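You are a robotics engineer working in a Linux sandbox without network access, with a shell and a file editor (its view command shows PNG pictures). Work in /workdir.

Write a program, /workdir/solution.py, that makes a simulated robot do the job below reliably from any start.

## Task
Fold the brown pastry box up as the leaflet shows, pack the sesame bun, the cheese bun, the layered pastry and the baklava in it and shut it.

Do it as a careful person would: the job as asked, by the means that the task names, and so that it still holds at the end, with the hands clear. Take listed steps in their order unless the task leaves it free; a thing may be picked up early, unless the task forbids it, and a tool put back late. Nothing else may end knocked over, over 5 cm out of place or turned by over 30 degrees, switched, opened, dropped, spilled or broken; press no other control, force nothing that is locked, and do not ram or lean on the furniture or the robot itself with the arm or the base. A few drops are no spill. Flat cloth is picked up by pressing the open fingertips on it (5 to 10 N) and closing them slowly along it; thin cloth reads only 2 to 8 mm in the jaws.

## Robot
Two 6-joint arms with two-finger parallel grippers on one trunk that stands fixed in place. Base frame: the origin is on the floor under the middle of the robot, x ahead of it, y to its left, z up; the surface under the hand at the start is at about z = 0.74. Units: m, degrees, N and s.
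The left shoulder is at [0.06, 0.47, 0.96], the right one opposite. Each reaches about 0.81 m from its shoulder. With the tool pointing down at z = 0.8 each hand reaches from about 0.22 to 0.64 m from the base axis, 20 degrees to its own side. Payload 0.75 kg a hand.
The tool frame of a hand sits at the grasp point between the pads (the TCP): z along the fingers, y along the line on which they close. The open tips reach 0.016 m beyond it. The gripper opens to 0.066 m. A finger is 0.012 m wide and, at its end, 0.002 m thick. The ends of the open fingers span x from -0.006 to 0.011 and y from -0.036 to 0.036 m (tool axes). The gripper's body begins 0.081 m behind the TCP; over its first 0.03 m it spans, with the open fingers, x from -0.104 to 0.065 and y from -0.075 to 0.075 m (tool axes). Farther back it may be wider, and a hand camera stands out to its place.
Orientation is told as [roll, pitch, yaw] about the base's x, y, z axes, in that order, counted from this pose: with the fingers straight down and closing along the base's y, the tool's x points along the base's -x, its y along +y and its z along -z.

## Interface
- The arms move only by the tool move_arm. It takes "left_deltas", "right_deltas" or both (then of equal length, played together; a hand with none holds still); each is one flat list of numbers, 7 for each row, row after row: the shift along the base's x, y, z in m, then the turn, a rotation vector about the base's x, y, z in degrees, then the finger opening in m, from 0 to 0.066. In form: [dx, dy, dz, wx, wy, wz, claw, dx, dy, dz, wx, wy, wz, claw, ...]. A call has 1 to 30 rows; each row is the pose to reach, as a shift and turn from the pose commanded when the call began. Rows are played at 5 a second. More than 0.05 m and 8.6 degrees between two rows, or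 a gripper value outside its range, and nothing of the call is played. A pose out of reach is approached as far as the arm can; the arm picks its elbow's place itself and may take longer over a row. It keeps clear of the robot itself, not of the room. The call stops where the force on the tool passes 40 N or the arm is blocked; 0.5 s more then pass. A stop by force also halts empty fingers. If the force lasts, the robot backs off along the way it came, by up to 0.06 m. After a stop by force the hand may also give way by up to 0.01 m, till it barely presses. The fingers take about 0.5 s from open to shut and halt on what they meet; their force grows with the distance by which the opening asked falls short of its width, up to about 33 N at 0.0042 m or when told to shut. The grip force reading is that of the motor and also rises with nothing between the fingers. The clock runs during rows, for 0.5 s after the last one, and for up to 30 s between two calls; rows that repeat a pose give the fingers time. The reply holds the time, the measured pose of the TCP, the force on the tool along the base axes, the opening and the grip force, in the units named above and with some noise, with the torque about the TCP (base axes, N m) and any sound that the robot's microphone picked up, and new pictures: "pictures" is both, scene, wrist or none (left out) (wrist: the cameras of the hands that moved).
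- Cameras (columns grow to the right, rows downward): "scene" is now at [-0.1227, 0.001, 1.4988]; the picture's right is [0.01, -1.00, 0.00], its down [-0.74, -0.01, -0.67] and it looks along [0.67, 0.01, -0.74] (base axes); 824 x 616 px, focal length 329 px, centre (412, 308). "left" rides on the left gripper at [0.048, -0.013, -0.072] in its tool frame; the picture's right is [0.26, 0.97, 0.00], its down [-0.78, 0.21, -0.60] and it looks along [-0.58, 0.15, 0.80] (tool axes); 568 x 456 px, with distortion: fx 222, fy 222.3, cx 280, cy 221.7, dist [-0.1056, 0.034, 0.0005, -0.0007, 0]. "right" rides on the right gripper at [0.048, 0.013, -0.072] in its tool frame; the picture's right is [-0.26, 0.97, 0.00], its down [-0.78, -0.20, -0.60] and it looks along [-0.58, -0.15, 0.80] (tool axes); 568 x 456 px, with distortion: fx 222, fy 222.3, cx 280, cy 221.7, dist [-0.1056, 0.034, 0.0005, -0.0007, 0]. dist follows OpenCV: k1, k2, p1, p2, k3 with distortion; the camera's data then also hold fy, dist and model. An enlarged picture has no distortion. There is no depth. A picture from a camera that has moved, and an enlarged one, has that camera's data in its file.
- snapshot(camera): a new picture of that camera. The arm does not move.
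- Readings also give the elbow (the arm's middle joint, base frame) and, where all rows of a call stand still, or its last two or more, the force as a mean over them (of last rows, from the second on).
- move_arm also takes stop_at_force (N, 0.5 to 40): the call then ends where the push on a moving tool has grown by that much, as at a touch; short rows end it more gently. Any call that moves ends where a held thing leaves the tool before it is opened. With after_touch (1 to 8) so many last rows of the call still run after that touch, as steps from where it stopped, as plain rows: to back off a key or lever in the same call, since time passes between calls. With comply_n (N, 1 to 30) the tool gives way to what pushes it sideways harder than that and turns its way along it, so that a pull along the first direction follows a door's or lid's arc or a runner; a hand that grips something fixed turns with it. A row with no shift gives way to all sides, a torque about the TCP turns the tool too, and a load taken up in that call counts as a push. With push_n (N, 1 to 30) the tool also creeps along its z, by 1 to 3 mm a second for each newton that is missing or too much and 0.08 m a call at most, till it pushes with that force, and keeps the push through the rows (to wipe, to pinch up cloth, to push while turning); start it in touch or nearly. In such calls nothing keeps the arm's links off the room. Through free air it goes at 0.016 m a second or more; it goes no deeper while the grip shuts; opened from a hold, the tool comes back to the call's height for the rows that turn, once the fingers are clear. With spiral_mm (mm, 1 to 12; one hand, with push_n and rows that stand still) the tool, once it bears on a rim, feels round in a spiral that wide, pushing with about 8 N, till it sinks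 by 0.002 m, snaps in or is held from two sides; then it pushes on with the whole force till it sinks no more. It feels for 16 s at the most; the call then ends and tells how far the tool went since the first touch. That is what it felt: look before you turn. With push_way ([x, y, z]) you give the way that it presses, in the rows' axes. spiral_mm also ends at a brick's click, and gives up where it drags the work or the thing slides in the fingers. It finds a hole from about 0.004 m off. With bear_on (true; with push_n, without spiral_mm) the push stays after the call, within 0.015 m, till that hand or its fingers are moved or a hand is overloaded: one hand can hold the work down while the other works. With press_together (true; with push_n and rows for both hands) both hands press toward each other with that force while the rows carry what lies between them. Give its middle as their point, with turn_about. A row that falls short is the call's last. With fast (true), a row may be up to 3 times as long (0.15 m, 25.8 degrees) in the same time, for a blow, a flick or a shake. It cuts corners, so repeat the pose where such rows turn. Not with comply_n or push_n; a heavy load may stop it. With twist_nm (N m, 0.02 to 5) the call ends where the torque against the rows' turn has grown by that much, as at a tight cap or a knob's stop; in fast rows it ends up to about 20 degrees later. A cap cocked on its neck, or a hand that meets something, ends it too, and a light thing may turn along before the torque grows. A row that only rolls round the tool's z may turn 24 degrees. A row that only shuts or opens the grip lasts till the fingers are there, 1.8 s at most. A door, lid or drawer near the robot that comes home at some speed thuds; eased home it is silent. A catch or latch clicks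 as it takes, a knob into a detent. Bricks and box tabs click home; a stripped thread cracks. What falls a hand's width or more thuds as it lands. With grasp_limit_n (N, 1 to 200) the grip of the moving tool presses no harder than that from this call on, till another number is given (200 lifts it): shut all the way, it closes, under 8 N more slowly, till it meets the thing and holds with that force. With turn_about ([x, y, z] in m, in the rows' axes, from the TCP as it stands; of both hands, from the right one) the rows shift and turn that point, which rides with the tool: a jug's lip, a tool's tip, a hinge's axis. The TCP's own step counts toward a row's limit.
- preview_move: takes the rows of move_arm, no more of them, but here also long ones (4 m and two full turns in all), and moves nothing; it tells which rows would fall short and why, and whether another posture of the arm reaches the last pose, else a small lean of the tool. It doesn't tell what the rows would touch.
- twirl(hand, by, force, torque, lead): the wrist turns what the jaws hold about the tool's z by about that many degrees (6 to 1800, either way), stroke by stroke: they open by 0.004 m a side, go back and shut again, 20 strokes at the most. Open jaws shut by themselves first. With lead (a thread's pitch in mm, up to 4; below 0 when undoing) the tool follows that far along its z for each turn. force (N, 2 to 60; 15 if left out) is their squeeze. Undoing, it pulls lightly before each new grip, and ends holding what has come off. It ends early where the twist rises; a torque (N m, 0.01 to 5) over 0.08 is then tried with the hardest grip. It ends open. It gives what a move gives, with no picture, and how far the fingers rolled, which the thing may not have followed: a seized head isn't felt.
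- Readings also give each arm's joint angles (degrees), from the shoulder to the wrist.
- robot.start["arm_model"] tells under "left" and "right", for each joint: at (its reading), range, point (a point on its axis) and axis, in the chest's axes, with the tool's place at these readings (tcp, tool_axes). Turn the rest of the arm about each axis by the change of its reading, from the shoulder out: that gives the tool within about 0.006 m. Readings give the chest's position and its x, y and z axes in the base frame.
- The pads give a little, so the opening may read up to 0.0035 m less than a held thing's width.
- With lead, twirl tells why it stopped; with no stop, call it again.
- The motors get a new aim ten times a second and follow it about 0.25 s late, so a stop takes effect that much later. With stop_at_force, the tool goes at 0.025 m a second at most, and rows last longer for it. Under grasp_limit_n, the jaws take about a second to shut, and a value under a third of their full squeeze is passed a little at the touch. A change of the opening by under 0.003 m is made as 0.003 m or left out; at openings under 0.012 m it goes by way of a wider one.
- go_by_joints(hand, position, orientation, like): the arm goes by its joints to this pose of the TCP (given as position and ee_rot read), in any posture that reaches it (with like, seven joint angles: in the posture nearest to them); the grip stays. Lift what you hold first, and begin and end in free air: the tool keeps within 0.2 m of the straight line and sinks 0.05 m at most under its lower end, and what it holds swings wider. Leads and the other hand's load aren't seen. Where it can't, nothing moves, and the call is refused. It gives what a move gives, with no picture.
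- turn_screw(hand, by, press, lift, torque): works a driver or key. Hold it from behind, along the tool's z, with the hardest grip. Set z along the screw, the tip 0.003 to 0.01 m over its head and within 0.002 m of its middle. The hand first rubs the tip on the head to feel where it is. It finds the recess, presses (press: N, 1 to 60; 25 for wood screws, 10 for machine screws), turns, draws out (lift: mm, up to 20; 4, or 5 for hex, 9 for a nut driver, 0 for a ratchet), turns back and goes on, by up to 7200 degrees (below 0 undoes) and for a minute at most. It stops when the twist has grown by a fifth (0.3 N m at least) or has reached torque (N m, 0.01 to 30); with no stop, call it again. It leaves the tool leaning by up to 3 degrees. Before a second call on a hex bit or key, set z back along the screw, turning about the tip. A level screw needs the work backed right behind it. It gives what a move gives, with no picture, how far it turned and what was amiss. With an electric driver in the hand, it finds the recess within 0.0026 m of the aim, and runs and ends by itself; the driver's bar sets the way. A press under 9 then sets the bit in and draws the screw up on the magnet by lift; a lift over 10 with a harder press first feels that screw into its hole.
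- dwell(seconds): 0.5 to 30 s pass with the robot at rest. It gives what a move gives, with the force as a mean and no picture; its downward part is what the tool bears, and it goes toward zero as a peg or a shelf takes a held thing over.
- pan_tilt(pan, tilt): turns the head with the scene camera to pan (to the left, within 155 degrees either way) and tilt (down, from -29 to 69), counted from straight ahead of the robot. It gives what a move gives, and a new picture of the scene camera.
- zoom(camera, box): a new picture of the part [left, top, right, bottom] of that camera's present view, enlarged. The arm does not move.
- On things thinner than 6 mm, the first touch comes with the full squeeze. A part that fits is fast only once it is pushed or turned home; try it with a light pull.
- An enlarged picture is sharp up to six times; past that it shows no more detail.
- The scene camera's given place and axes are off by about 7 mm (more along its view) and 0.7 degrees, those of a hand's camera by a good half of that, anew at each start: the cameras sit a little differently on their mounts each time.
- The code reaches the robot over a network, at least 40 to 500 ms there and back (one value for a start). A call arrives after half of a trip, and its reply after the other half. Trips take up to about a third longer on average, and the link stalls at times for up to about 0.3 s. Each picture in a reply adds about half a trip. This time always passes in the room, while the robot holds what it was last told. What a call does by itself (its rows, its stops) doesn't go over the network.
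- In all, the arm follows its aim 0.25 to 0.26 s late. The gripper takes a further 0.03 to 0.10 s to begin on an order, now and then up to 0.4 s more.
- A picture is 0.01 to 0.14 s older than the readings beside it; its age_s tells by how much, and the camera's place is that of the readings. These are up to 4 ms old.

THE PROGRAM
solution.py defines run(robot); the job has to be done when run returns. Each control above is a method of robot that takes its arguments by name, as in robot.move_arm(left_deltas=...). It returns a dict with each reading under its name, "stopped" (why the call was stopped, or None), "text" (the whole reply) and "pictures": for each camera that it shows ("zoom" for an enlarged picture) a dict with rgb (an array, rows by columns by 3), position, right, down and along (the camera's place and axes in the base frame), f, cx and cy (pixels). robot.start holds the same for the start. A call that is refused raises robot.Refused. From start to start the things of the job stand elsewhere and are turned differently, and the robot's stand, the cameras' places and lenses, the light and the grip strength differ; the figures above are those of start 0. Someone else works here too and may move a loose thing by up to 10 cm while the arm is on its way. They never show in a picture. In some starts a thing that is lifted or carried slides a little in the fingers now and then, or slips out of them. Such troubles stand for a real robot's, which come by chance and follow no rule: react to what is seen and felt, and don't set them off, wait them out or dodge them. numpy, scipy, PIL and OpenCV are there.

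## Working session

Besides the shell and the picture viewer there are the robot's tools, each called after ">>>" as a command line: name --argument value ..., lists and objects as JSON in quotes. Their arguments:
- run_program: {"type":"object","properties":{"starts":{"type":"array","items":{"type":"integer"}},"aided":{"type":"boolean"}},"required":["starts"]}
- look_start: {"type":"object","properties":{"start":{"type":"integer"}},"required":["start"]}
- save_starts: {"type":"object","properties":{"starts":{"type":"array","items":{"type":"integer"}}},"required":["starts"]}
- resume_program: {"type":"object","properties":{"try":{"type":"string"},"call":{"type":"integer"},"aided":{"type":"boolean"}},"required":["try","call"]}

Start 0 reads:
t: 0.0
left_position: [0.2703, 0.1045, 1.058]
left_ee_rot: [1.1, 0.6, -0.3]
left_ft_force: [0.4, -0.2, 0.0]
left_torque: [0.0, -0.01, -0.04]
left_grip_width: 0.066
left_gripper_force: 0.1
left_joint angles: [60.1, 13.2, 0.0, 73.1, 0.0, 94.9, 59.8]
left_elbow: [0.1229, 0.3599, 1.238]
right_position: [0.3137, -0.1621, 1.0313]
right_ee_rot: [-0.9, 0.9, 0.2]
right_ft_force: [0.6, -1.2, 1.2]
right_torque: [0.06, -0.02, -0.01]
right_grip_width: 0.066
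right_gripper_force: 0.0
right_joint angles: [50.5, 8.6, 0.0, 84.6, 0.1, 88.1, 50.2]
right_elbow: [0.1259, -0.39, 1.248]
chest position: [0.0002, -0.0, 0.96]
chest axes: [[1.0, -0.0002, 0.0], [0.0002, 1.0, 0.0], [0.0, 0.0, 1.0]]
head pan, tilt: [0.7, 48.0]
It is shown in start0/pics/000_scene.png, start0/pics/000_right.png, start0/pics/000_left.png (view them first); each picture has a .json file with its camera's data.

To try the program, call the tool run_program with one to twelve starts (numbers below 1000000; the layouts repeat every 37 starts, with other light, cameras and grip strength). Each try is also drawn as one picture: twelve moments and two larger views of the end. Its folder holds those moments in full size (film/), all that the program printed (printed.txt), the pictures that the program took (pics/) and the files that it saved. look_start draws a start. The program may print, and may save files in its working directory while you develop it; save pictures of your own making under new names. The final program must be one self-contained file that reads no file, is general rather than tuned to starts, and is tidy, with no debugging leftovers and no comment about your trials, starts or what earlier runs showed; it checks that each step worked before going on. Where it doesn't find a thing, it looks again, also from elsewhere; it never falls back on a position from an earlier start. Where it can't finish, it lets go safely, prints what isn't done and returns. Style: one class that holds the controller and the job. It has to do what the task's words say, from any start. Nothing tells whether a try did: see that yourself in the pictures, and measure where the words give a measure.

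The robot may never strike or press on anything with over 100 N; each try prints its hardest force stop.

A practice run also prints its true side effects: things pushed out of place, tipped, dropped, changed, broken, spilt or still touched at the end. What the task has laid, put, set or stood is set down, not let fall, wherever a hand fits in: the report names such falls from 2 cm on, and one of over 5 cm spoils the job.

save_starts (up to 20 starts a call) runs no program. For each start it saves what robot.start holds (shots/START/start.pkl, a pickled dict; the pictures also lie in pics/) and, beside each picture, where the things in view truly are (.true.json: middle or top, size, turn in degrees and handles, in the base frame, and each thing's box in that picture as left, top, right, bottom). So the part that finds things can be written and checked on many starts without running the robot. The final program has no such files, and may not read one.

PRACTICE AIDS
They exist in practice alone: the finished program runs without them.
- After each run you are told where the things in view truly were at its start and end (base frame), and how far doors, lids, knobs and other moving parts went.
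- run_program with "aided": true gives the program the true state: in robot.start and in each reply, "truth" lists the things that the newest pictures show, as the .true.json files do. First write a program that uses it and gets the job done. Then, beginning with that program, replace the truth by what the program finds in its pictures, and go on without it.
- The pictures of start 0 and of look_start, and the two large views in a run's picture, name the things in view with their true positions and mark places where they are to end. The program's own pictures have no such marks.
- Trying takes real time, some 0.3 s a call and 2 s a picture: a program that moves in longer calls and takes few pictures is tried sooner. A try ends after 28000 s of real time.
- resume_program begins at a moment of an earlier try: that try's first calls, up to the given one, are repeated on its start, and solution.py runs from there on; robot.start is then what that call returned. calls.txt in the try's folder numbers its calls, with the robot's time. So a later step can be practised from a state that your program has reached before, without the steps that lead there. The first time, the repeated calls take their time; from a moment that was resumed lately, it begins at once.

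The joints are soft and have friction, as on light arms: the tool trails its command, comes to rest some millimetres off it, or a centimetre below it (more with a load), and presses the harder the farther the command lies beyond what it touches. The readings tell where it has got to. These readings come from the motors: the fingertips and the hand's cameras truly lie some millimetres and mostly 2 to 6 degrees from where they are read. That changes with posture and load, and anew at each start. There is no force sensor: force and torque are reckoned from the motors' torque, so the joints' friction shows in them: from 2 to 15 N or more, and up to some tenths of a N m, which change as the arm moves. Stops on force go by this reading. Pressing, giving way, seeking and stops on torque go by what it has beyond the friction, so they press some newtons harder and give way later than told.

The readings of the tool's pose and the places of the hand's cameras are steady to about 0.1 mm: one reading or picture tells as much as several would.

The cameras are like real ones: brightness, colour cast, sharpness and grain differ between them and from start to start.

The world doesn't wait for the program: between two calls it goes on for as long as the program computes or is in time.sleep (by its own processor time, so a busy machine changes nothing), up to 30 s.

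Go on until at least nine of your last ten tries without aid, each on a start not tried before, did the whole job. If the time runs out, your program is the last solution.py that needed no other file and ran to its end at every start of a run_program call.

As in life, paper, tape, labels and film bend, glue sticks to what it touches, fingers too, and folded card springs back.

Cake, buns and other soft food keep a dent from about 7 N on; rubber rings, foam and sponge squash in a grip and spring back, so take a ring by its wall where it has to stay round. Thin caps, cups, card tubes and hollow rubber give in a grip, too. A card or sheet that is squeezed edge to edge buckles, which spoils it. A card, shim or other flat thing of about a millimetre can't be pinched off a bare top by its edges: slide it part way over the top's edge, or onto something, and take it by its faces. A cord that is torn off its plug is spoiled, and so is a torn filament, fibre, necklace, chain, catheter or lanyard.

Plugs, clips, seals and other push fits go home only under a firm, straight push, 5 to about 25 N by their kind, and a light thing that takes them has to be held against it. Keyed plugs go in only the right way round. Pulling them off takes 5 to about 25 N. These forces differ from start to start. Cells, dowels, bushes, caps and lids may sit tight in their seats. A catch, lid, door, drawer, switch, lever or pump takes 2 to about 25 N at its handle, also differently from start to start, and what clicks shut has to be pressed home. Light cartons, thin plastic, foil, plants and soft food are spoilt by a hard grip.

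```bash
cd /workdir; ls -laR . | head -50; cat start0/pics/*.json; nproc; free -g; python3 -V; python3 -c "import cv2, scipy, numpy; print(cv2.__version__, scipy.__version__, numpy.__version__)"; pip list 2>/dev/null
```

```text
.:
total 16
drwxr-xr-x  4 agent agent 4096 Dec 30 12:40 .
drwxr-xr-x 22 root  root  4096 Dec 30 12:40 ..
drwxr-xr-x  2 agent agent 4096 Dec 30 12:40 pics
drwxr-xr-x  3 agent agent 4096 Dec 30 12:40 start0

./pics:
total 8
drwxr-xr-x 2 agent agent 4096 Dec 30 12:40 .
drwxr-xr-x 4 agent agent 4096 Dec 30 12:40 ..

./start0:
total 12
drwxr-xr-x 3 agent agent 4096 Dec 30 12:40 .
drwxr-xr-x 4 agent agent 4096 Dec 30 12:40 ..
drwxr-xr-x 2 agent agent 4096 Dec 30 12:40 pics

./start0/pics:
total 1636
drwxr-xr-x 2 agent agent   4096 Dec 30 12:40 .
drwxr-xr-x 3 agent agent   4096 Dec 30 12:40 ..
-rw-r--r-- 1 agent agent    273 Jan  1  1970 000_left.json
-rw-r--r-- 1 agent agent 412541 Jan  1  1970 000_left.png
-rw-r--r-- 1 agent agent    278 Jan  1  1970 000_right.json
-rw-r--r-- 1 agent agent 361697 Jan  1  1970 000_right.png
-rw-r--r-- 1 agent agent    196 Jan  1  1970 000_scene.json
-rw-r--r-- 1 agent agent 872667 Jan  1  1970 000_scene.png
{"position": [0.2219, 0.0906, 1.132], "right": [-0.253, 0.9672, 0.0213], "down": [0.783, 0.1918, 0.5917], "along": [0.5683, 0.1664, -0.8058], "f": 222.0, "cx": 280.0, "cy": 221.7, "fy": 222.3, "dist": [-0.1056, 0.034, 0.0005, -0.0007, 0], "model": "radial", "age_s": 0.051}{"position": [0.2657, -0.1484, 1.104], "right": [0.2505, 0.9679, -0.0194], "down": [0.7864, -0.1917, 0.5873], "along": [0.5647, -0.1624, -0.8091], "f": 222.0, "cx": 280.0, "cy": 221.7, "fy": 222.3, "dist": [-0.1056, 0.034, 0.0005, -0.0007, 0], "model": "radial", "age_s": 0.048}{"position": [-0.1227, 0.001, 1.4988], "right": [0.0117, -0.9999, 0.0],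 "down": [-0.743, -0.0087, -0.6692], "along": [0.6692, 0.0079, -0.743], "f": 329.4, "cx": 412.0, "cy": 308.0, "age_s": 0.028}2
               total        used        free      shared  buff/cache   available
Mem:               3           0           3           0           0           3
Swap:              0           0           0
Python 3.13.15
4.12.0 1.16.1 2.3.5
```

View /workdir/start0/pics/000_scene.png

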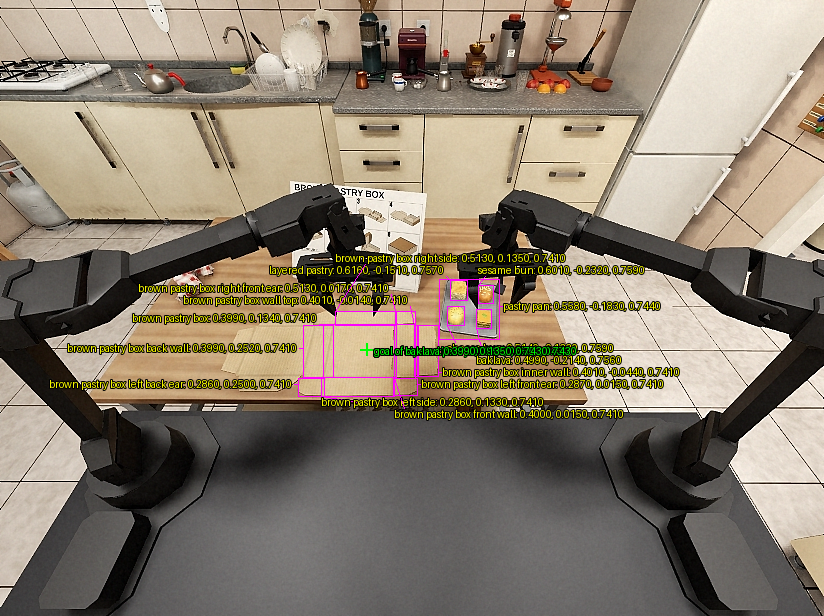

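View /workdir/start0/pics/000_right.png

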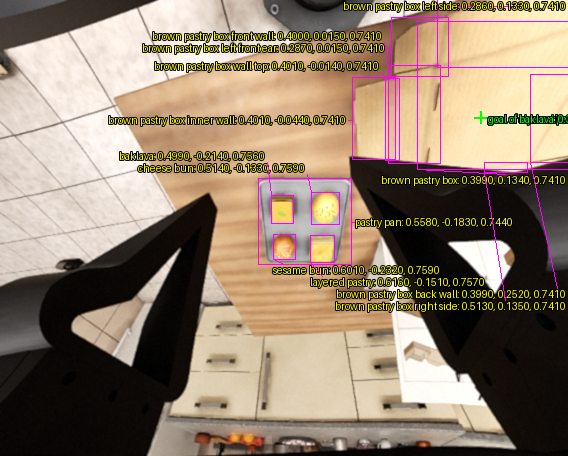

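View /workdir/start0/pics/000_left.png

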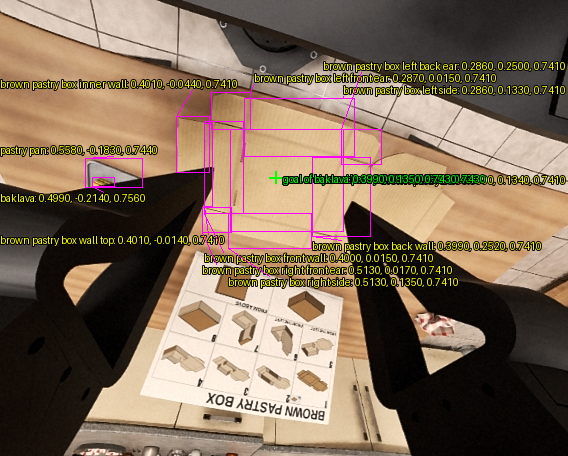

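>>> save_starts --starts '[0,1,2,3,4,5,6,7,8,9,10,11,12,13,14,15,16,17,18,19]'

```text
shots/0: start.pkl, pics/000_scene.true.json, pics/000_right.true.json, pics/000_left.true.json
shots/1: start.pkl, pics/000_scene.true.json, pics/000_right.true.json, pics/000_left.true.json
shots/2: start.pkl, pics/000_scene.true.json, pics/000_right.true.json, pics/000_left.true.json
shots/3: start.pkl, pics/000_scene.true.json, pics/000_right.true.json, pics/000_left.true.json
shots/4: start.pkl, pics/000_scene.true.json, pics/000_right.true.json, pics/000_left.true.json
shots/5: start.pkl, pics/000_scene.true.json, pics/000_right.true.json, pics/000_left.true.json
shots/6: start.pkl, pics/000_scene.true.json, pics/000_right.true.json, pics/000_left.true.json
shots/7: start.pkl, pics/000_scene.true.json, pics/000_right.true.json, pics/000_left.true.json
shots/8: start.pkl, pics/000_scene.true.json, pics/000_right.true.json, pics/000_left.true.json
shots/9: start.pkl, pics/000_scene.true.json, pics/000_right.true.json, pics/000_left.true.json
shots/10: start.pkl, pics/000_scene.true.json, pics/000_right.true.json, pics/000_left.true.json
shots/11: start.pkl, pics/000_scene.true.json, pics/000_right.true.json, pics/000_left.true.json
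shots/12: start.pkl, pics/000_scene.true.json, pics/000_right.true.json, pics/000_left.true.json
shots/13: start.pkl, pics/000_scene.true.json, pics/000_right.true.json, pics/000_left.true.json
shots/14: start.pkl, pics/000_scene.true.json, pics/000_right.true.json, pics/000_left.true.json
shots/15: start.pkl, pics/000_scene.true.json, pics/000_right.true.json, pics/000_left.true.json
shots/16: start.pkl, pics/000_scene.true.json, pics/000_right.true.json, pics/000_left.true.json
shots/17: start.pkl, pics/000_scene.true.json, pics/000_right.true.json, pics/000_left.true.json
shots/18: start.pkl, pics/000_scene.true.json, pics/000_right.true.json, pics/000_left.true.json
shots/19: start.pkl, pics/000_scene.true.json, pics/000_right.true.json, pics/000_left.true.json
```

```bash
cd /workdir; ls shots shots/0 shots/0/pics; cat shots/0/pics/*scene*.true.json; python3 -c "
import pickle
d=pickle.load(open('shots/0/start.pkl','rb'))
for k,v in d.items():
    if k!='pictures': print(k, v)
print({k:list(v) for k,v in d['pictures'].items()})
"
```

```text
shots:
0
1
10
11
12
13
14
15
16
17
18
19
2
3
4
5
6
7
8
9

shots/0:
pics
start.pkl

shots/0/pics:
000_left.json
000_left.png
000_left.true.json
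000_right.json
000_right.png
000_right.true.json
000_scene.json
000_scene.png
000_scene.true.json
{"time_s": 0.0, "things": [{"name": "brown pastry box", "centre": [0.399, 0.134, 0.741], "size": [0.173, 0.183, 0.003], "yaw": 0.0, "tilt": 0, "foot_top_z": [0.74, 0.743], "box": [323, 324, 396, 377]}, {"name": "sesame bun", "centre": [0.601, -0.232, 0.759], "size": [0.051, 0.066, 0.03], "yaw": 80.0, "tilt": 0, "foot_top_z": [0.744, 0.774], "box": [478, 285, 493, 303]}, {"name": "brown pastry box inside", "top": [0.399, 0.135, 0.743], "size": [0.146, 0.146], "yaw": 0.0}, {"name": "cheese bun", "centre": [0.514, -0.133, 0.759], "size": [0.051, 0.066, 0.03], "yaw": 80.0, "tilt": 0, "foot_top_z": [0.744, 0.774], "box": [447, 306, 464, 325]}, {"name": "layered pastry", "centre": [0.616, -0.151, 0.757], "size": [0.046, 0.056, 0.027], "yaw": 80.0, "tilt": 0, "foot_top_z": [0.744, 0.771], "box": [450, 280, 467, 300]}, {"name": "baklava", "centre": [0.499, -0.214, 0.756], "size": [0.038, 0.048, 0.025], "yaw": 80.0, "tilt": 0, "foot_top_z": [0.744, 0.769], "box": [476, 309, 491, 328]}, {"name": "brown pastry box left side", "centre": [0.286, 0.133, 0.741], "moves": "turns", "axis": [-0.01, 1.0, 0.0], "pivot": [0.313, 0.133, 0.741], "now": 0.0, "shut_open": [90.0, 0.0], "box": [321, 377, 394, 396]}, {"name": "brown pastry box inner wall", "centre": [0.401, -0.044, 0.741], "handles": [[0.401, -0.062, 0.741]], "moves": "turns", "axis": [-1.0, -0.01, 0.0], "pivot": [0.401, -0.018, 0.741], "now": -0.0, "shut_open": [90.0, 0.0], "box": [417, 325, 438, 376]}, {"name": "brown pastry box left front ear", "centre": [0.287, 0.015, 0.741], "handles": [[0.298, -0.007, 0.741]], "moves": "turns", "axis": [-1.0, -0.01, 0.0], "pivot": [0.286, 0.045, 0.741], "now": -0.0, "shut_open": [90.0, 0.0], "box":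 [393, 378, 417, 395]}, {"name": "brown pastry box wall top", "centre": [0.401, -0.014, 0.741], "moves": "turns", "axis": [-1.0, -0.01, 0.0], "pivot": [0.401, -0.011, 0.741], "now": -0.0, "shut_open": [90.0, 0.0], "box": [414, 325, 418, 376]}, {"name": "brown pastry box front wall", "centre": [0.4, 0.015, 0.741], "moves": "turns", "axis": [-1.0, -0.01, 0.0], "pivot": [0.4, 0.042, 0.741], "now": -0.0, "shut_open": [90.0, 0.0], "box": [394, 324, 415, 378]}, {"name": "brown pastry box left back ear", "centre": [0.286, 0.25, 0.741], "handles": [[0.296, 0.273, 0.741]], "moves": "turns", "axis": [1.0, 0.01, 0.0], "pivot": [0.285, 0.221, 0.741], "now": 0.0, "shut_open": [90.0, 0.0], "box": [298, 378, 324, 396]}, {"name": "pastry pan", "centre": [0.558, -0.183, 0.744], "size": [0.17, 0.22, 0.009], "yaw": 80.0, "tilt": 0, "foot_top_z": [0.74, 0.749], "box": [439, 279, 499, 339]}, {"name": "brown pastry box back wall", "centre": [0.399, 0.252, 0.741], "moves": "turns", "axis": [1.0, 0.01, 0.0], "pivot": [0.399, 0.225, 0.741], "now": -0.0, "shut_open": [90.0, 0.0], "box": [303, 325, 333, 377]}, {"name": "brown pastry box right front ear", "centre": [0.513, 0.017, 0.741], "handles": [[0.509, -0.006, 0.741]], "moves": "turns", "axis": [-1.0, -0.01, 0.0], "pivot": [0.514, 0.046, 0.741], "now": -0.0, "shut_open": [90.0, 0.0], "box": [395, 311, 415, 324]}, {"name": "brown pastry box right side", "centre": [0.513, 0.135, 0.741], "moves": "turns", "axis": [0.01, -1.0, 0.0], "pivot": [0.486, 0.134, 0.741], "now": 0.0, "shut_open": [90.0, 0.0], "box": [335, 311, 396, 325]}]}stopped None
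text t: 0.0
left_position: [0.2703, 0.1045, 1.058]
left_ee_rot: [1.1, 0.6, -0.3]
left_ft_force: [0.4, -0.2, 0.0]
left_torque: [0.0, -0.01, -0.04]
left_grip_width: 0.066
left_gripper_force: 0.1
left_joint angles: [60.1, 13.2, 0.0, 73.1, 0.0, 94.9, 59.8]
left_elbow: [0.1229, 0.3599, 1.238]
right_position: [0.3137, -0.1621, 1.0313]
right_ee_rot: [-0.9, 0.9, 0.2]
right_ft_force: [0.6, -1.2, 1.2]
right_torque: [0.06, -0.02, -0.01]
right_grip_width: 0.066
right_gripper_force: 0.0
right_joint angles: [50.5, 8.6, 0.0, 84.6, 0.1, 88.1, 50.2]
right_elbow: [0.1259, -0.39, 1.248]
chest position: [0.0002, -0.0, 0.96]
chest axes: [[1.0, -0.0002, 0.0], [0.0002, 1.0, 0.0], [0.0, 0.0, 1.0]]
head pan, tilt: [0.7, 48.0]
t 0.0
left_position [0.2703, 0.1045, 1.058]
left_ee_rot [1.1, 0.6, -0.3]
left_ft_force [0.4, -0.2, 0.0]
left_torque [0.0, -0.01, -0.04]
left_grip_width 0.066
left_gripper_force 0.1
left_joint angles [60.1, 13.2, 0.0, 73.1, 0.0, 94.9, 59.8]
left_elbow [0.1229, 0.3599, 1.238]
right_position [0.3137, -0.1621, 1.0313]
right_ee_rot [-0.9, 0.9, 0.2]
right_ft_force [0.6, -1.2, 1.2]
right_torque [0.06, -0.02, -0.01]
right_grip_width 0.066
right_gripper_force 0.0
right_joint angles [50.5, 8.6, 0.0, 84.6, 0.1, 88.1, 50.2]
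right_elbow [0.1259, -0.39, 1.248]
chest position [0.0002, -0.0, 0.96]
chest axes [[1.0, -0.0002, 0.0], [0.0002, 1.0, 0.0], [0.0, 0.0, 1.0]]
head pan, tilt [0.7, 48.0]
arm_model {'left': {'at': [60.08, 13.21, 0.0, 73.11, -0.01, 94.91, 59.77], 'range': [[-175.0, 175.0], [-104.0, 70.0], [0.0, 0.0], [2.0, 178.0], [-175.0, 175.0], [-105.0, 126.0], [-175.0, 175.0]], 'point': [[0.06, 0.47, -0.0481], [0.06, 0.47, 0.0], [0.06, 0.47, 0.0], [0.1231, 0.3603, 0.2785], [0.2227, 0.1874, 0.2913], [0.2724, 0.1009, 0.2977], [0.2713, 0.1028, 0.193]], 'axis': [[0.0, 0.0, -1.0], [0.8667, 0.4988, 0.0], [0.0, 0.0, 0.0], [0.8667, 0.4988, 0.0], [-0.4978, 0.8649, -0.0643], [0.8667, 0.4988, 0.0001], [0.0105, -0.0185, 0.9998]], 'slides': [False, False, False, False, False, False, False], 'tcp': [0.2704, 0.1046, 0.098], 'tool_axes': [[-0.9999, 0.0044, 0.0098], [0.0046, 0.9998, 0.0185], [-0.0098, 0.0185, -0.9998]]}, 'right': {'at': [50.49, 8.64, 0.0, 84.57, 0.09, 88.09, 50.22], 'range': [[-175.0, 175.0], [-104.0, 70.0], [0.0, 0.0], [2.0, 178.0], [-175.0, 175.0], [-105.0, 126.0], [-175.0, 175.0]], 'point': [[0.06, -0.47, -0.048], [0.06, -0.47, 0.0], [0.06, -0.47, 0.0], [0.1261, -0.3898, 0.2877], [0.2531, -0.2357, 0.2765], [0.3167, -0.1587, 0.2709], [0.315, -0.1604, 0.1662]], 'axis': [[0.0, 0.0, 1.0], [-0.7716, 0.6362, 0.0], [0.0, 0.0, 0.0], [-0.7716, 0.6362, 0.0], [0.6352, 0.7703, -0.0559], [-0.7715, 0.6362, 0.0016], [-0.0156, -0.0165, -0.9997]], 'slides': [False, False, False, False, False, False, False], 'tcp': [0.3136, -0.162, 0.0712], 'tool_axes': [[-0.9999, -0.0038, 0.0149], [-0.004, 0.9999, -0.0165], [-0.0148, -0.0165, -0.9998]]}}
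{'scene': ['position', 'right', 'down', 'along', 'f', 'cx', 'cy', 'age_s', 'rgb'], 'right': ['position', 'right', 'down', 'along', 'f', 'cx', 'cy', 'fy', 'dist', 'model', 'age_s', 'rgb'], 'left': ['position', 'right', 'down', 'along', 'f', 'cx', 'cy', 'fy', 'dist', 'model', 'age_s', 'rgb']}
```

```bash
cd /workdir; cat > summ.py <<'E'
import json,pickle,sys,glob
for s in range(37):
    try: d=pickle.load(open(f'shots/{s}/start.pkl','rb'))
    except: continue
    T={}
    for c in ['scene','left','right']:
        for t in json.load(open(f'shots/{s}/pics/000_{c}.true.json'))['things']: T[t['name']]=t
    b=T['brown pastry box']; p=T['pastry pan']
    print(s,'box',b['centre'],b['size'],b['yaw'],'pan',p['centre'],p['yaw'],'L',d['left_position'],'R',d['right_position'],d['chest position'])
    print('    ',[(n,T[n]['centre'],T[n]['size'],T[n]['yaw']) for n in ['sesame bun','cheese bun','layered pastry','baklava'] if n in T])
    print('    ',[(n,T[n].get('centre')) for n in T if not n.startswith('brown') and n not in ['sesame bun','cheese bun','layered pastry','baklava','pastry pan']])
E
python3 summ.py
python3 - <<'E'
from PIL import Image
W=Image.new('RGB',(4*480,5*260))
for s in range(20):
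    im=Image.open(f'/workdir/shots/{s}/pics/000_scene.png').crop((170,170,650,430))
    W.paste(im,((s%4)*480,(s//4)*260))
W.save('/workdir/m.png')
E
```

```text
0 box [0.399, 0.134, 0.741] [0.173, 0.183, 0.003] 0.0 pan [0.558, -0.183, 0.744] 80.0 L [0.2703, 0.1045, 1.058] R [0.3137, -0.1621, 1.0313] [0.0002, -0.0, 0.96]
     [('sesame bun', [0.601, -0.232, 0.759], [0.051, 0.066, 0.03], 80.0), ('cheese bun', [0.514, -0.133, 0.759], [0.051, 0.066, 0.03], 80.0), ('layered pastry', [0.616, -0.151, 0.757], [0.046, 0.056, 0.027], 80.0), ('baklava', [0.499, -0.214, 0.756], [0.038, 0.048, 0.025], 80.0)]
     []
1 box [0.452, 0.129, 0.741] [0.173, 0.183, 0.003] -12.0 pan [0.412, -0.302, 0.744] -153.0 L [0.3516, 0.0184, 0.9716] R [0.378, -0.3616, 1.0084] [-0.0001, 0.0001, 0.9602]
     [('sesame bun', [0.425, -0.237, 0.759], [0.051, 0.066, 0.03], -153.0), ('cheese bun', [0.399, -0.367, 0.759], [0.051, 0.066, 0.03], -153.0), ('layered pastry', [0.352, -0.274, 0.757], [0.046, 0.056, 0.027], -153.0), ('baklava', [0.472, -0.33, 0.756], [0.038, 0.048, 0.025], -153.0)]
     []
2 box [0.34, 0.149, 0.741] [0.173, 0.183, 0.003] -10.0 pan [0.333, -0.202, 0.744] 34.0 L [0.3468, 0.0655, 1.0368] R [0.3498, -0.2283, 1.0393] [-0.0, 0.0, 0.9598]
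     [('sesame bun', [0.328, -0.268, 0.759], [0.051, 0.066, 0.03], 34.0), ('cheese bun', [0.337, -0.136, 0.759], [0.051, 0.066, 0.03], 34.0), ('layered pastry', [0.396, -0.222, 0.757], [0.046, 0.056, 0.027], 34.0), ('baklava', [0.27, -0.182, 0.756], [0.038, 0.048, 0.025], 34.0)]
     []
3 box [0.373, 0.034, 0.741] [0.173, 0.183, 0.003] -3.0 pan [0.297, -0.327, 0.744] -158.0 L [0.2856, -0.0296, 0.9415] R [0.3451, -0.4061, 1.0197] [-0.0001, 0.0, 0.96]
     [('sesame bun', [0.315, -0.263, 0.759], [0.051, 0.066, 0.03], -158.0), ('cheese bun', [0.279, -0.391, 0.759], [0.051, 0.066, 0.03], -158.0), ('layered pastry', [0.239, -0.294, 0.757], [0.046, 0.056, 0.027], -158.0), ('baklava', [0.355, -0.36, 0.756], [0.038, 0.048, 0.025], -158.0)]
     []
4 box [0.313, 0.151, 0.741] [0.173, 0.183, 0.003] -29.0 pan [0.411, -0.179, 0.744] -91.0 L [0.3385, 0.0995, 0.9883] R [0.3461, -0.2345, 1.0452] [-0.0, 0.0002, 0.96]
     [('sesame bun', [0.359, -0.138, 0.759], [0.051, 0.066, 0.03], -91.0), ('cheese bun', [0.463, -0.221, 0.759], [0.051, 0.066, 0.03], -91.0), ('layered pastry', [0.359, -0.22, 0.757], [0.046, 0.056, 0.027], -91.0), ('baklava', [0.463, -0.139, 0.756], [0.038, 0.048, 0.025], -91.0)]
     []
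5 box [0.357, 0.152, 0.741] [0.173, 0.183, 0.003] 4.0 pan [0.449, -0.3, 0.744] -149.0 L [0.3498, 0.0443, 1.0152] R [0.3778, -0.3788, 1.069] [0.0001, 0.0, 0.96]
     [('sesame bun', [0.457, -0.235, 0.759], [0.051, 0.066, 0.03], -149.0), ('cheese bun', [0.441, -0.366, 0.759], [0.051, 0.066, 0.03], -149.0), ('layered pastry', [0.387, -0.277, 0.757], [0.046, 0.056, 0.027], -149.0), ('baklava', [0.511, -0.324, 0.756], [0.038, 0.048, 0.025], -149.0)]
     [('pastry box leaflet', [0.638, 0.16, 0.873])]
6 box [0.328, 0.223, 0.741] [0.173, 0.183, 0.003] 7.0 pan [0.429, -0.143, 0.744] -151.0 L [0.3586, 0.2155, 0.9976] R [0.3738, -0.1854, 0.9934] [0.0002, 0.0, 0.96]
     [('sesame bun', [0.439, -0.078, 0.759], [0.051, 0.066, 0.03], -151.0), ('cheese bun', [0.418, -0.208, 0.759], [0.051, 0.066, 0.03], -151.0), ('layered pastry', [0.368, -0.118, 0.757], [0.046, 0.056, 0.027], -151.0), ('baklava', [0.49, -0.169, 0.756], [0.038, 0.048, 0.025], -151.0)]
     []
7 box [0.502, 0.209, 0.741] [0.173, 0.183, 0.003] 5.0 pan [0.49, -0.149, 0.744] 137.0 L [0.3375, 0.1043, 0.9742] R [0.3163, -0.1583, 1.0503] [0.0001, 0.0002, 0.96]
     [('sesame bun', [0.556, -0.139, 0.759], [0.051, 0.066, 0.03], 137.0), ('cheese bun', [0.425, -0.159, 0.759], [0.051, 0.066, 0.03], 137.0), ('layered pastry', [0.496, -0.083, 0.757], [0.046, 0.056, 0.027], 137.0), ('baklava', [0.484, -0.215, 0.756], [0.038, 0.048, 0.025], 137.0)]
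     []
8 box [0.357, 0.08, 0.741] [0.173, 0.183, 0.003] -9.0 pan [0.358, -0.32, 0.744] 119.0 L [0.2863, -0.023, 0.9897] R [0.3267, -0.312, 0.979] [0.0, 0.0001, 0.96]
     [('sesame bun', [0.424, -0.33, 0.759], [0.051, 0.066, 0.03], 119.0), ('cheese bun', [0.293, -0.31, 0.759], [0.051, 0.066, 0.03], 119.0), ('layered pastry', [0.384, -0.259, 0.757], [0.046, 0.056, 0.027], 119.0), ('baklava', [0.333, -0.381, 0.756], [0.038, 0.048, 0.025], 119.0)]
     []
9 box [0.442, 0.266, 0.741] [0.173, 0.183, 0.003] 16.0 pan [0.462, -0.154, 0.744] 146.0 L [0.3889, 0.1521, 0.9791] R [0.3184, -0.1528, 1.0146] [0.0, -0.0001, 0.96]
     [('sesame bun', [0.525, -0.134, 0.759], [0.051, 0.066, 0.03], 146.0), ('cheese bun', [0.399, -0.174, 0.759], [0.051, 0.066, 0.03], 146.0), ('layered pastry', [0.458, -0.088, 0.757], [0.046, 0.056, 0.027], 146.0), ('baklava', [0.466, -0.22, 0.756], [0.038, 0.048, 0.025], 146.0)]
     []
10 box [0.405, 0.191, 0.741] [0.173, 0.183, 0.003] -6.0 pan [0.368, -0.26, 0.744] 146.0 L [0.3469, 0.0606, 0.976] R [0.3561, -0.2186, 1.0709] [-0.0, 0.0001, 0.96]
     [('sesame bun', [0.431, -0.24, 0.759], [0.051, 0.066, 0.03], 146.0), ('cheese bun', [0.305, -0.28, 0.759], [0.051, 0.066, 0.03], 146.0), ('layered pastry', [0.364, -0.194, 0.757], [0.046, 0.056, 0.027], 146.0), ('baklava', [0.372, -0.326, 0.756], [0.038, 0.048, 0.025], 146.0)]
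     []
11 box [0.322, 0.151, 0.741] [0.173, 0.183, 0.003] 19.0 pan [0.346, -0.185, 0.744] -9.0 L [0.3356, 0.1107, 1.0221] R [0.3669, -0.2636, 0.9735] [-0.0, 0.0001, 0.96]
     [('sesame bun', [0.297, -0.229, 0.759], [0.051, 0.066, 0.03], -9.0), ('cheese bun', [0.395, -0.14, 0.759], [0.051, 0.066, 0.03], -9.0), ('layered pastry', [0.378, -0.243, 0.757], [0.046, 0.056, 0.027], -9.0), ('baklava', [0.314, -0.127, 0.756], [0.038, 0.048, 0.025], -9.0)]
     []Traceback (most recent call last):
  File "/workdir/summ.py", line 8, in <module>
    b=T['brown pastry box']; p=T['pastry pan']
                               ~^^^^^^^^^^^^^^
KeyError: 'pastry pan'
```

View /workdir/m.png

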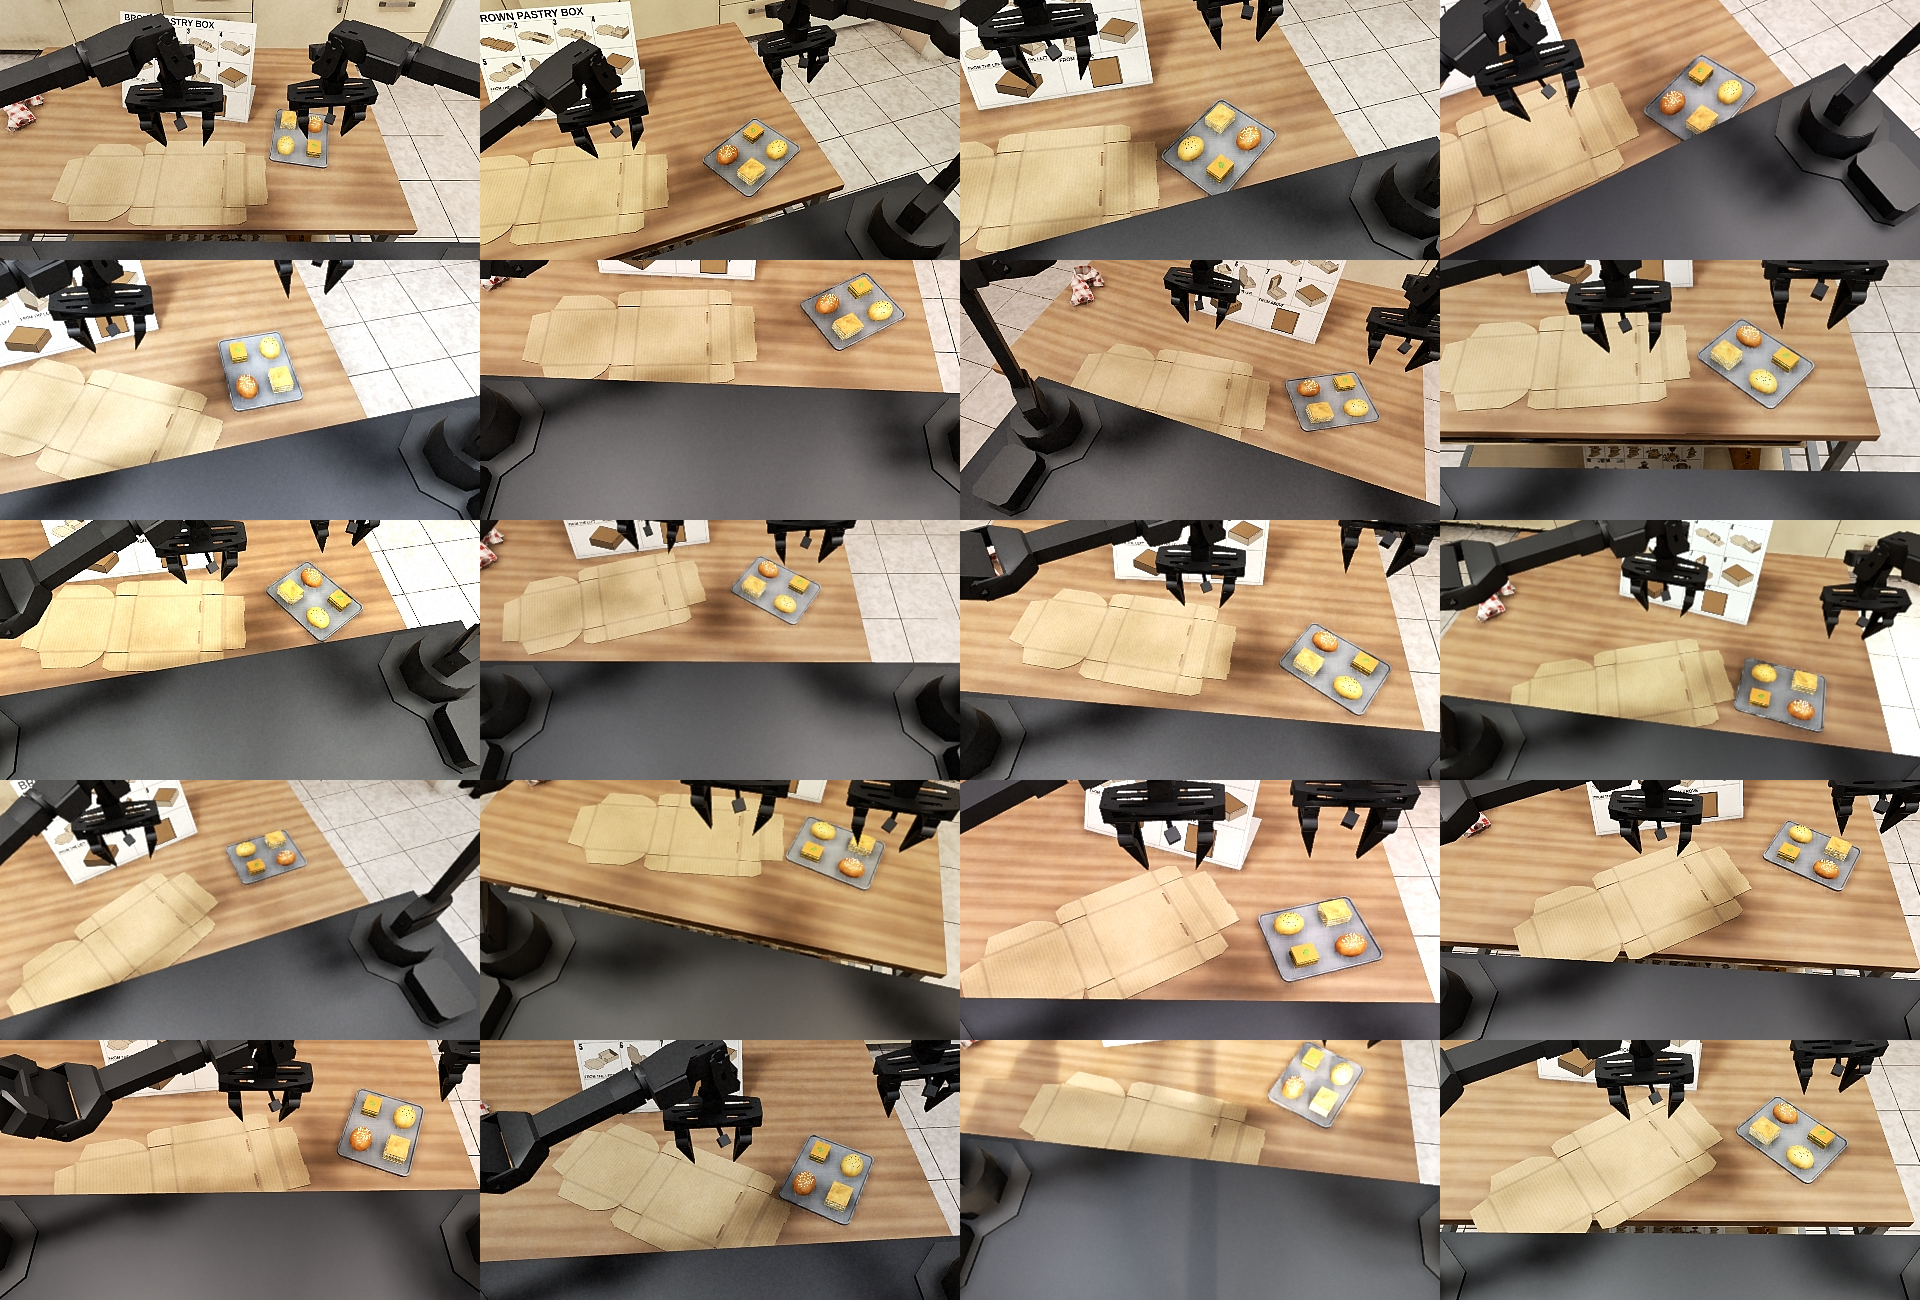

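```bash
cd /workdir; cat > solution.py <<'E'
import numpy as np, json
from PIL import Image
def run(robot):
    n=6
    L=[];R=[]
    for i in range(1,n+1):
        L+=[0,0.25*i/n,0.05*i/n,0,0,0,0.066]; R+=[0,-0.2*i/n,0.05*i/n,0,0,0,0.066]
    r=robot.move_arm(left_deltas=L,right_deltas=R,pictures='both')
    print(r['text'])
    print(json.dumps(r.get('truth')))
    for b in ([285,175,430,295],[285,175,360,240],[355,175,430,240],[285,225,360,295],[355,225,430,295],[215,295,445,410],[380,300,450,400],[210,300,320,400]):
        r=robot.zoom(camera='scene',box=b)
    print(r['text'])
E
```

```text
(no output)
```

>>> run_program --starts '[0]' --aided true

```text
start 0: the program ran to its end; ended at 3 s after 9 calls; force stops 0; side effects: none; picture: runs/002_start0/film.png
truly, at the start (base frame, m): brown pastry box middle [0.399, 0.134, 0.741], turned 0.0 degrees; sesame bun middle [0.601, -0.232, 0.759], turned 80.0 degrees; brown pastry box inside top [0.399, 0.135, 0.743], turned 0.0 degrees; cheese bun middle [0.514, -0.133, 0.759], turned 80.0 degrees; layered pastry middle [0.616, -0.151, 0.757], turned 80.0 degrees; baklava middle [0.499, -0.214, 0.756], turned 80.0 degrees; brown pastry box left side middle [0.286, 0.133, 0.741], turned to 0.0 degrees (shut 90.0, open 0.0); brown pastry box inner wall middle [0.401, -0.044, 0.741], turned to -0.0 degrees (shut 90.0, open 0.0); brown pastry box left front ear middle [0.287, 0.015, 0.741], turned to -0.0 degrees (shut 90.0, open 0.0); brown pastry box wall top middle [0.401, -0.014, 0.741], turned to -0.0 degrees (shut 90.0, open 0.0); brown pastry box front wall middle [0.4, 0.015, 0.741], turned to -0.0 degrees (shut 90.0, open 0.0); brown pastry box left back ear middle [0.286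, 0.25, 0.741], turned to 0.0 degrees (shut 90.0, open 0.0); pastry pan middle [0.558, -0.183, 0.744], turned 80.0 degrees; brown pastry box back wall middle [0.399, 0.252, 0.741], turned to -0.0 degrees (shut 90.0, open 0.0); brown pastry box right front ear middle [0.513, 0.017, 0.741], turned to -0.0 degrees (shut 90.0, open 0.0); brown pastry box right side middle [0.513, 0.135, 0.741], turned to 0.0 degrees (shut 90.0, open 0.0)
truly, at the end (base frame, m): brown pastry box middle [0.399, 0.134, 0.741], turned 0.0 degrees; sesame bun middle [0.601, -0.232, 0.759], turned 80.0 degrees; brown pastry box inside top [0.399, 0.135, 0.743], turned 0.0 degrees; cheese bun middle [0.514, -0.133, 0.759], turned 80.0 degrees; layered pastry middle [0.616, -0.151, 0.757], turned 80.0 degrees; baklava middle [0.499, -0.214, 0.756], turned 80.0 degrees; brown pastry box left lid wing middle [0.295, 0.368, 0.741], turned to 0.0 degrees (shut 90.0, open 0.0); brown pastry box left back ear middle [0.286, 0.25, 0.741], turned to 0.0 degrees (shut 90.0, open 0.0); brown pastry box lid middle [0.398, 0.365, 0.741], turned to 0.0 degrees (shut 90.0, open 0.0); brown pastry box back wall middle [0.399, 0.252, 0.741], turned to -0.0 degrees (shut 90.0, open 0.0); brown pastry box lid flap middle [0.397, 0.473, 0.741], turned to 0.0 degrees (shut 90.0, open 0.0); brown pastry box left side middle [0.286, 0.133, 0.741], turned to 0.0 degrees (shut 90.0, open 0.0); brown pastry box right lid wing middle [0.5, 0.369, 0.741], turned to 0.0 degrees (shut 90.0, open 0.0)
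truly, parts that move: brown pastry box left side turns from 90 (shut) to 0 (open) degrees: 0 at the start, 0 to 0 on the way, 0 at the end; brown pastry box inner wall turns from 90 (shut) to 0 (open) degrees: -0 at the start, -0 to -0 on the way, -0 at the end; brown pastry box left front ear turns from 90 (shut) to 0 (open) degrees: -0 at the start, -0 to -0 on the way, -0 at the end; brown pastry box wall top turns from 90 (shut) to 0 (open) degrees: -0 at the start, -0 to -0 on the way, -0 at the end; brown pastry box front wall turns from 90 (shut) to 0 (open) degrees: -0 at the start, -0 to -0 on the way, -0 at the end; brown pastry box left back ear turns from 90 (shut) to 0 (open) degrees: 0 at the start, 0 to 0 on the way, 0 at the end; brown pastry box back wall turns from 90 (shut) to 0 (open) degrees: -0 at the start, -0 to -0 on the way, -0 at the end; brown pastry box right front ear turns from 90 (shut) to 0 (open) degrees: -0 at the start, -0 to -0 on the way, -0 at the end
a turn about the tool's z of: [150.0, -190.0]
chest position: [0.0002, -0.0, 0.96]
chest axes: [[1.0, 0.0, 0.0], [0.0, 1.0, 0.0], [0.0, 0.0, 1.0]]
head pan, tilt: [0.7, 48.0]
[{"name": "brown pastry box", "centre": [0.399, 0.134, 0.741], "size": [0.173, 0.183, 0.003], "yaw": 0.0, "tilt": 0, "foot_top_z": [0.74, 0.743]}, {"name": "sesame bun", "centre": [0.601, -0.232, 0.759], "size": [0.051, 0.066, 0.03], "yaw": 80.0, "tilt": 0, "foot_top_z": [0.744, 0.774]}, {"name": "brown pastry box inside", "top": [0.399, 0.135, 0.743], "size": [0.146, 0.146], "yaw": 0.0}, {"name": "cheese bun", "centre": [0.514, -0.133, 0.759], "size": [0.051, 0.066, 0.03], "yaw": 80.0, "tilt": 0, "foot_top_z": [0.744, 0.774]}, {"name": "layered pastry", "centre": [0.616, -0.151, 0.757], "size": [0.046, 0.056, 0.027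], "yaw": 80.0, "tilt": 0, "foot_top_z": [0.744, 0.771]}, {"name": "baklava", "centre": [0.499, -0.214, 0.756], "size": [0.038, 0.048, 0.025], "yaw": 80.0, "tilt": 0, "foot_top_z": [0.744, 0.769]}, {"name": "brown pastry box left lid wing", "centre": [0.295, 0.368, 0.741], "handles": [[0.279, 0.38, 0.741]], "moves": "turns", "axis": [-0.01, 1.0, 0.0], "pivot": [0.316, 0.364, 0.741], "now": 0.0, "shut_open": [90.0, 0.0]}, {"name": "brown pastry box left back ear", "centre": [0.286, 0.25, 0.741], "handles": [[0.296, 0.273, 0.741]], "moves": "turns", "axis": [1.0, 0.01, 0.0], "pivot": [0.285, 0.221, 0.741], "now": 0.0, "shut_open": [90.0, 0.0]}, {"name": "brown pastry box lid", "centre": [0.398, 0.365, 0.741], "moves": "turns", "axis": [1.0, 0.01, 0.0], "pivot": [0.398, 0.278, 0.741], "now": 0.0, "shut_open": [90.0, 0.0]}, {"name": "brown pastry box back wall", "centre": [0.399, 0.252, 0.741], "moves": "turns", "axis": [1.0, 0.01, 0.0], "pivot": [0.399, 0.225, 0.741], "now": -0.0, "shut_open": [90.0, 0.0]}, {"name": "brown pastry box lid flap", "centre": [0.397, 0.473, 0.741], "handles": [[0.397, 0.488, 0.741]], "moves": "turns", "axis": [1.0, 0.01, 0.0], "pivot": [0.397, 0.451, 0.741], "now": 0.0, "shut_open": [90.0, 0.0]}, {"name": "brown pastry box left side", "centre": [0.286, 0.133, 0.741], "moves": "turns", "axis": [-0.01, 1.0, 0.0], "pivot": [0.313, 0.133, 0.741], "now": 0.0, "shut_open": [90.0, 0.0]}, {"name": "brown pastry box right lid wing", "centre": [0.5, 0.369, 0.741], "handles": [[0.517, 0.382, 0.741]], "moves": "turns", "axis": [0.01, -1.0, 0.0], "pivot": [0.48, 0.366, 0.741], "now": 0.0, "shut_open": [90.0, 0.0]}]
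6.16 times; it has an f, cx and cy of its own
```

```bash
cd /workdir; ls -R runs/002_start0; cat runs/002_start0/calls.txt; cat runs/002_start0/printed.txt | head -30
```

```text
runs/002_start0:
calls.txt
film
film.png
pics
printed.txt
solution.py

runs/002_start0/film:
00_0s.png
01_0s.png
02_0s.png
03_2s.png
04_2s.png
05_2s.png
06_2s.png
07_2s.png
08_2s.png
09_3s.png
10_3s.png
11_3s.png

runs/002_start0/pics:
000_left.json
000_left.png
000_right.json
000_right.png
000_scene.json
000_scene.png
001_left.json
001_left.png
001_right.json
001_right.png
001_scene.json
001_scene.png
002_zoom.json
002_zoom.png
003_zoom.json
003_zoom.png
004_zoom.json
004_zoom.png
005_zoom.json
005_zoom.png
006_zoom.json
006_zoom.png
007_zoom.json
007_zoom.png
008_zoom.json
008_zoom.png
009_zoom.json
009_zoom.png
1 1.8 s move_arm
2 2.0 s zoom
3 2.1 s zoom
4 2.2 s zoom
5 2.4 s zoom
6 2.5 s zoom
7 2.6 s zoom
8 2.8 s zoom
9 2.9 s zoom
t: 1.8
left_position: [0.2718, 0.3529, 1.1125]
left_ee_rot: [0.5, 0.7, -0.1]
left_ft_force: [2.3, -0.9, 1.6]
left_torque: [-0.06, -0.06, 0.07]
left_grip_width: 0.066
left_gripper_force: 0.0
left_joint angles: [29.0, -20.8, 0.0, 101.1, 0.0, 100.6, 28.9]
left_elbow: [0.0161, 0.495, 1.2617]
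right_position: [0.3157, -0.3593, 1.0844]
right_ee_rot: [-0.2, 0.7, 0.1]
right_ft_force: [3.7, 1.4, 1.8]
right_torque: [0.08, -0.06, -0.05]
right_grip_width: 0.066
right_gripper_force: 0.1
right_joint angles: [23.3, -14.6, 0.0, 101.0, 0.1, 94.3, 23.2]
right_elbow: [0.0429, -0.477, 1.2651]
left joints allow a turn about the tool's z of: [200.0, -140.0]
right joints allow a turn about the tool's z of: [150.0, -190.0]
chest position: [0.0002, -0.0, 0.96]
chest axes: [[1.0, 0.0, 0.0], [0.0, 1.0, 0.0], [0.0, 0.0, 1.0]]
head pan, tilt: [0.7, 48.0]
[{"name": "brown pastry box", "centre": [0.399, 0.134, 0.741], "size": [0.173, 0.183, 0.003], "yaw": 0.0, "tilt": 0, "foot_top_z": [0.74, 0.743]}, {"name": "sesame bun", "centre": [0.601, -0.232, 0.759], "size": [0.051, 0.066, 0.03], "yaw": 80.0, "tilt": 0, "foot_top_z": [0.744, 0.774]}, {"name": "brown pastry box inside", "top": [0.399, 0.135, 0.743], "size": [0.146, 0.146], "yaw": 0.0}, {"name": "cheese bun", "centre": [0.514, -0.133, 0.759], "size": [0.051, 0.066, 0.03], "yaw": 80.0, "tilt": 0, "foot_top_z": [0.744, 0.774]}, {"name": "layered pastry", "centre": [0.616, -0.151, 0.757], "size": [0.046, 0.056, 0.027], "yaw": 80.0, "tilt": 0, "foot_top_z": [0.744, 0.771]}, {"name": "baklava", "centre": [0.499, -0.214, 0.756], "size": [0.038, 0.048, 0.025], "yaw": 80.0, "tilt": 0, "foot_top_z": [0.744, 0.769]}, {"name": "brown pastry box left lid wing", "centre": [0.295, 0.368, 0.741], "handles": [[0.279, 0.38, 0.741]], "moves": "turns", "axis": [-0.01, 1.0, 0.0], "pivot": [0.316, 0.364, 0.741], "now": 0.0, "shut_open": [90.0, 0.0]}, {"name": "brown pastry box left back ear", "centre": [0.286, 0.25, 0.741], "handles": [[0.296, 0.273, 0.741]], "moves": "turns", "axis": [1.0, 0.01, 0.0], "pivot": [0.285, 0.221, 0.741], "now": 0.0, "shut_open":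 [90.0, 0.0]}, {"name": "brown pastry box lid", "centre": [0.398, 0.365, 0.741], "moves": "turns", "axis": [1.0, 0.01, 0.0], "pivot": [0.398, 0.278, 0.741], "now": 0.0, "shut_open": [90.0, 0.0]}, {"name": "brown pastry box back wall", "centre": [0.399, 0.252, 0.741], "moves": "turns", "axis": [1.0, 0.01, 0.0], "pivot": [0.399, 0.225, 0.741], "now": -0.0, "shut_open": [90.0, 0.0]}, {"name": "brown pastry box lid flap", "centre": [0.397, 0.473, 0.741], "handles": [[0.397, 0.488, 0.741]], "moves": "turns", "axis": [1.0, 0.01, 0.0], "pivot": [0.397, 0.451, 0.741], "now": 0.0, "shut_open": [90.0, 0.0]}, {"name": "brown pastry box left side", "centre": [0.286, 0.133, 0.741], "moves": "turns", "axis": [-0.01, 1.0, 0.0], "pivot": [0.313, 0.133, 0.741], "now": 0.0, "shut_open": [90.0, 0.0]}, {"name": "brown pastry box right lid wing", "centre": [0.5, 0.369, 0.741], "handles": [[0.517, 0.382, 0.741]], "moves": "turns", "axis": [0.01, -1.0, 0.0], "pivot": [0.48, 0.366, 0.741], "now": 0.0, "shut_open": [90.0, 0.0]}]
6.16 times; it has an f, cx and cy of its own
```

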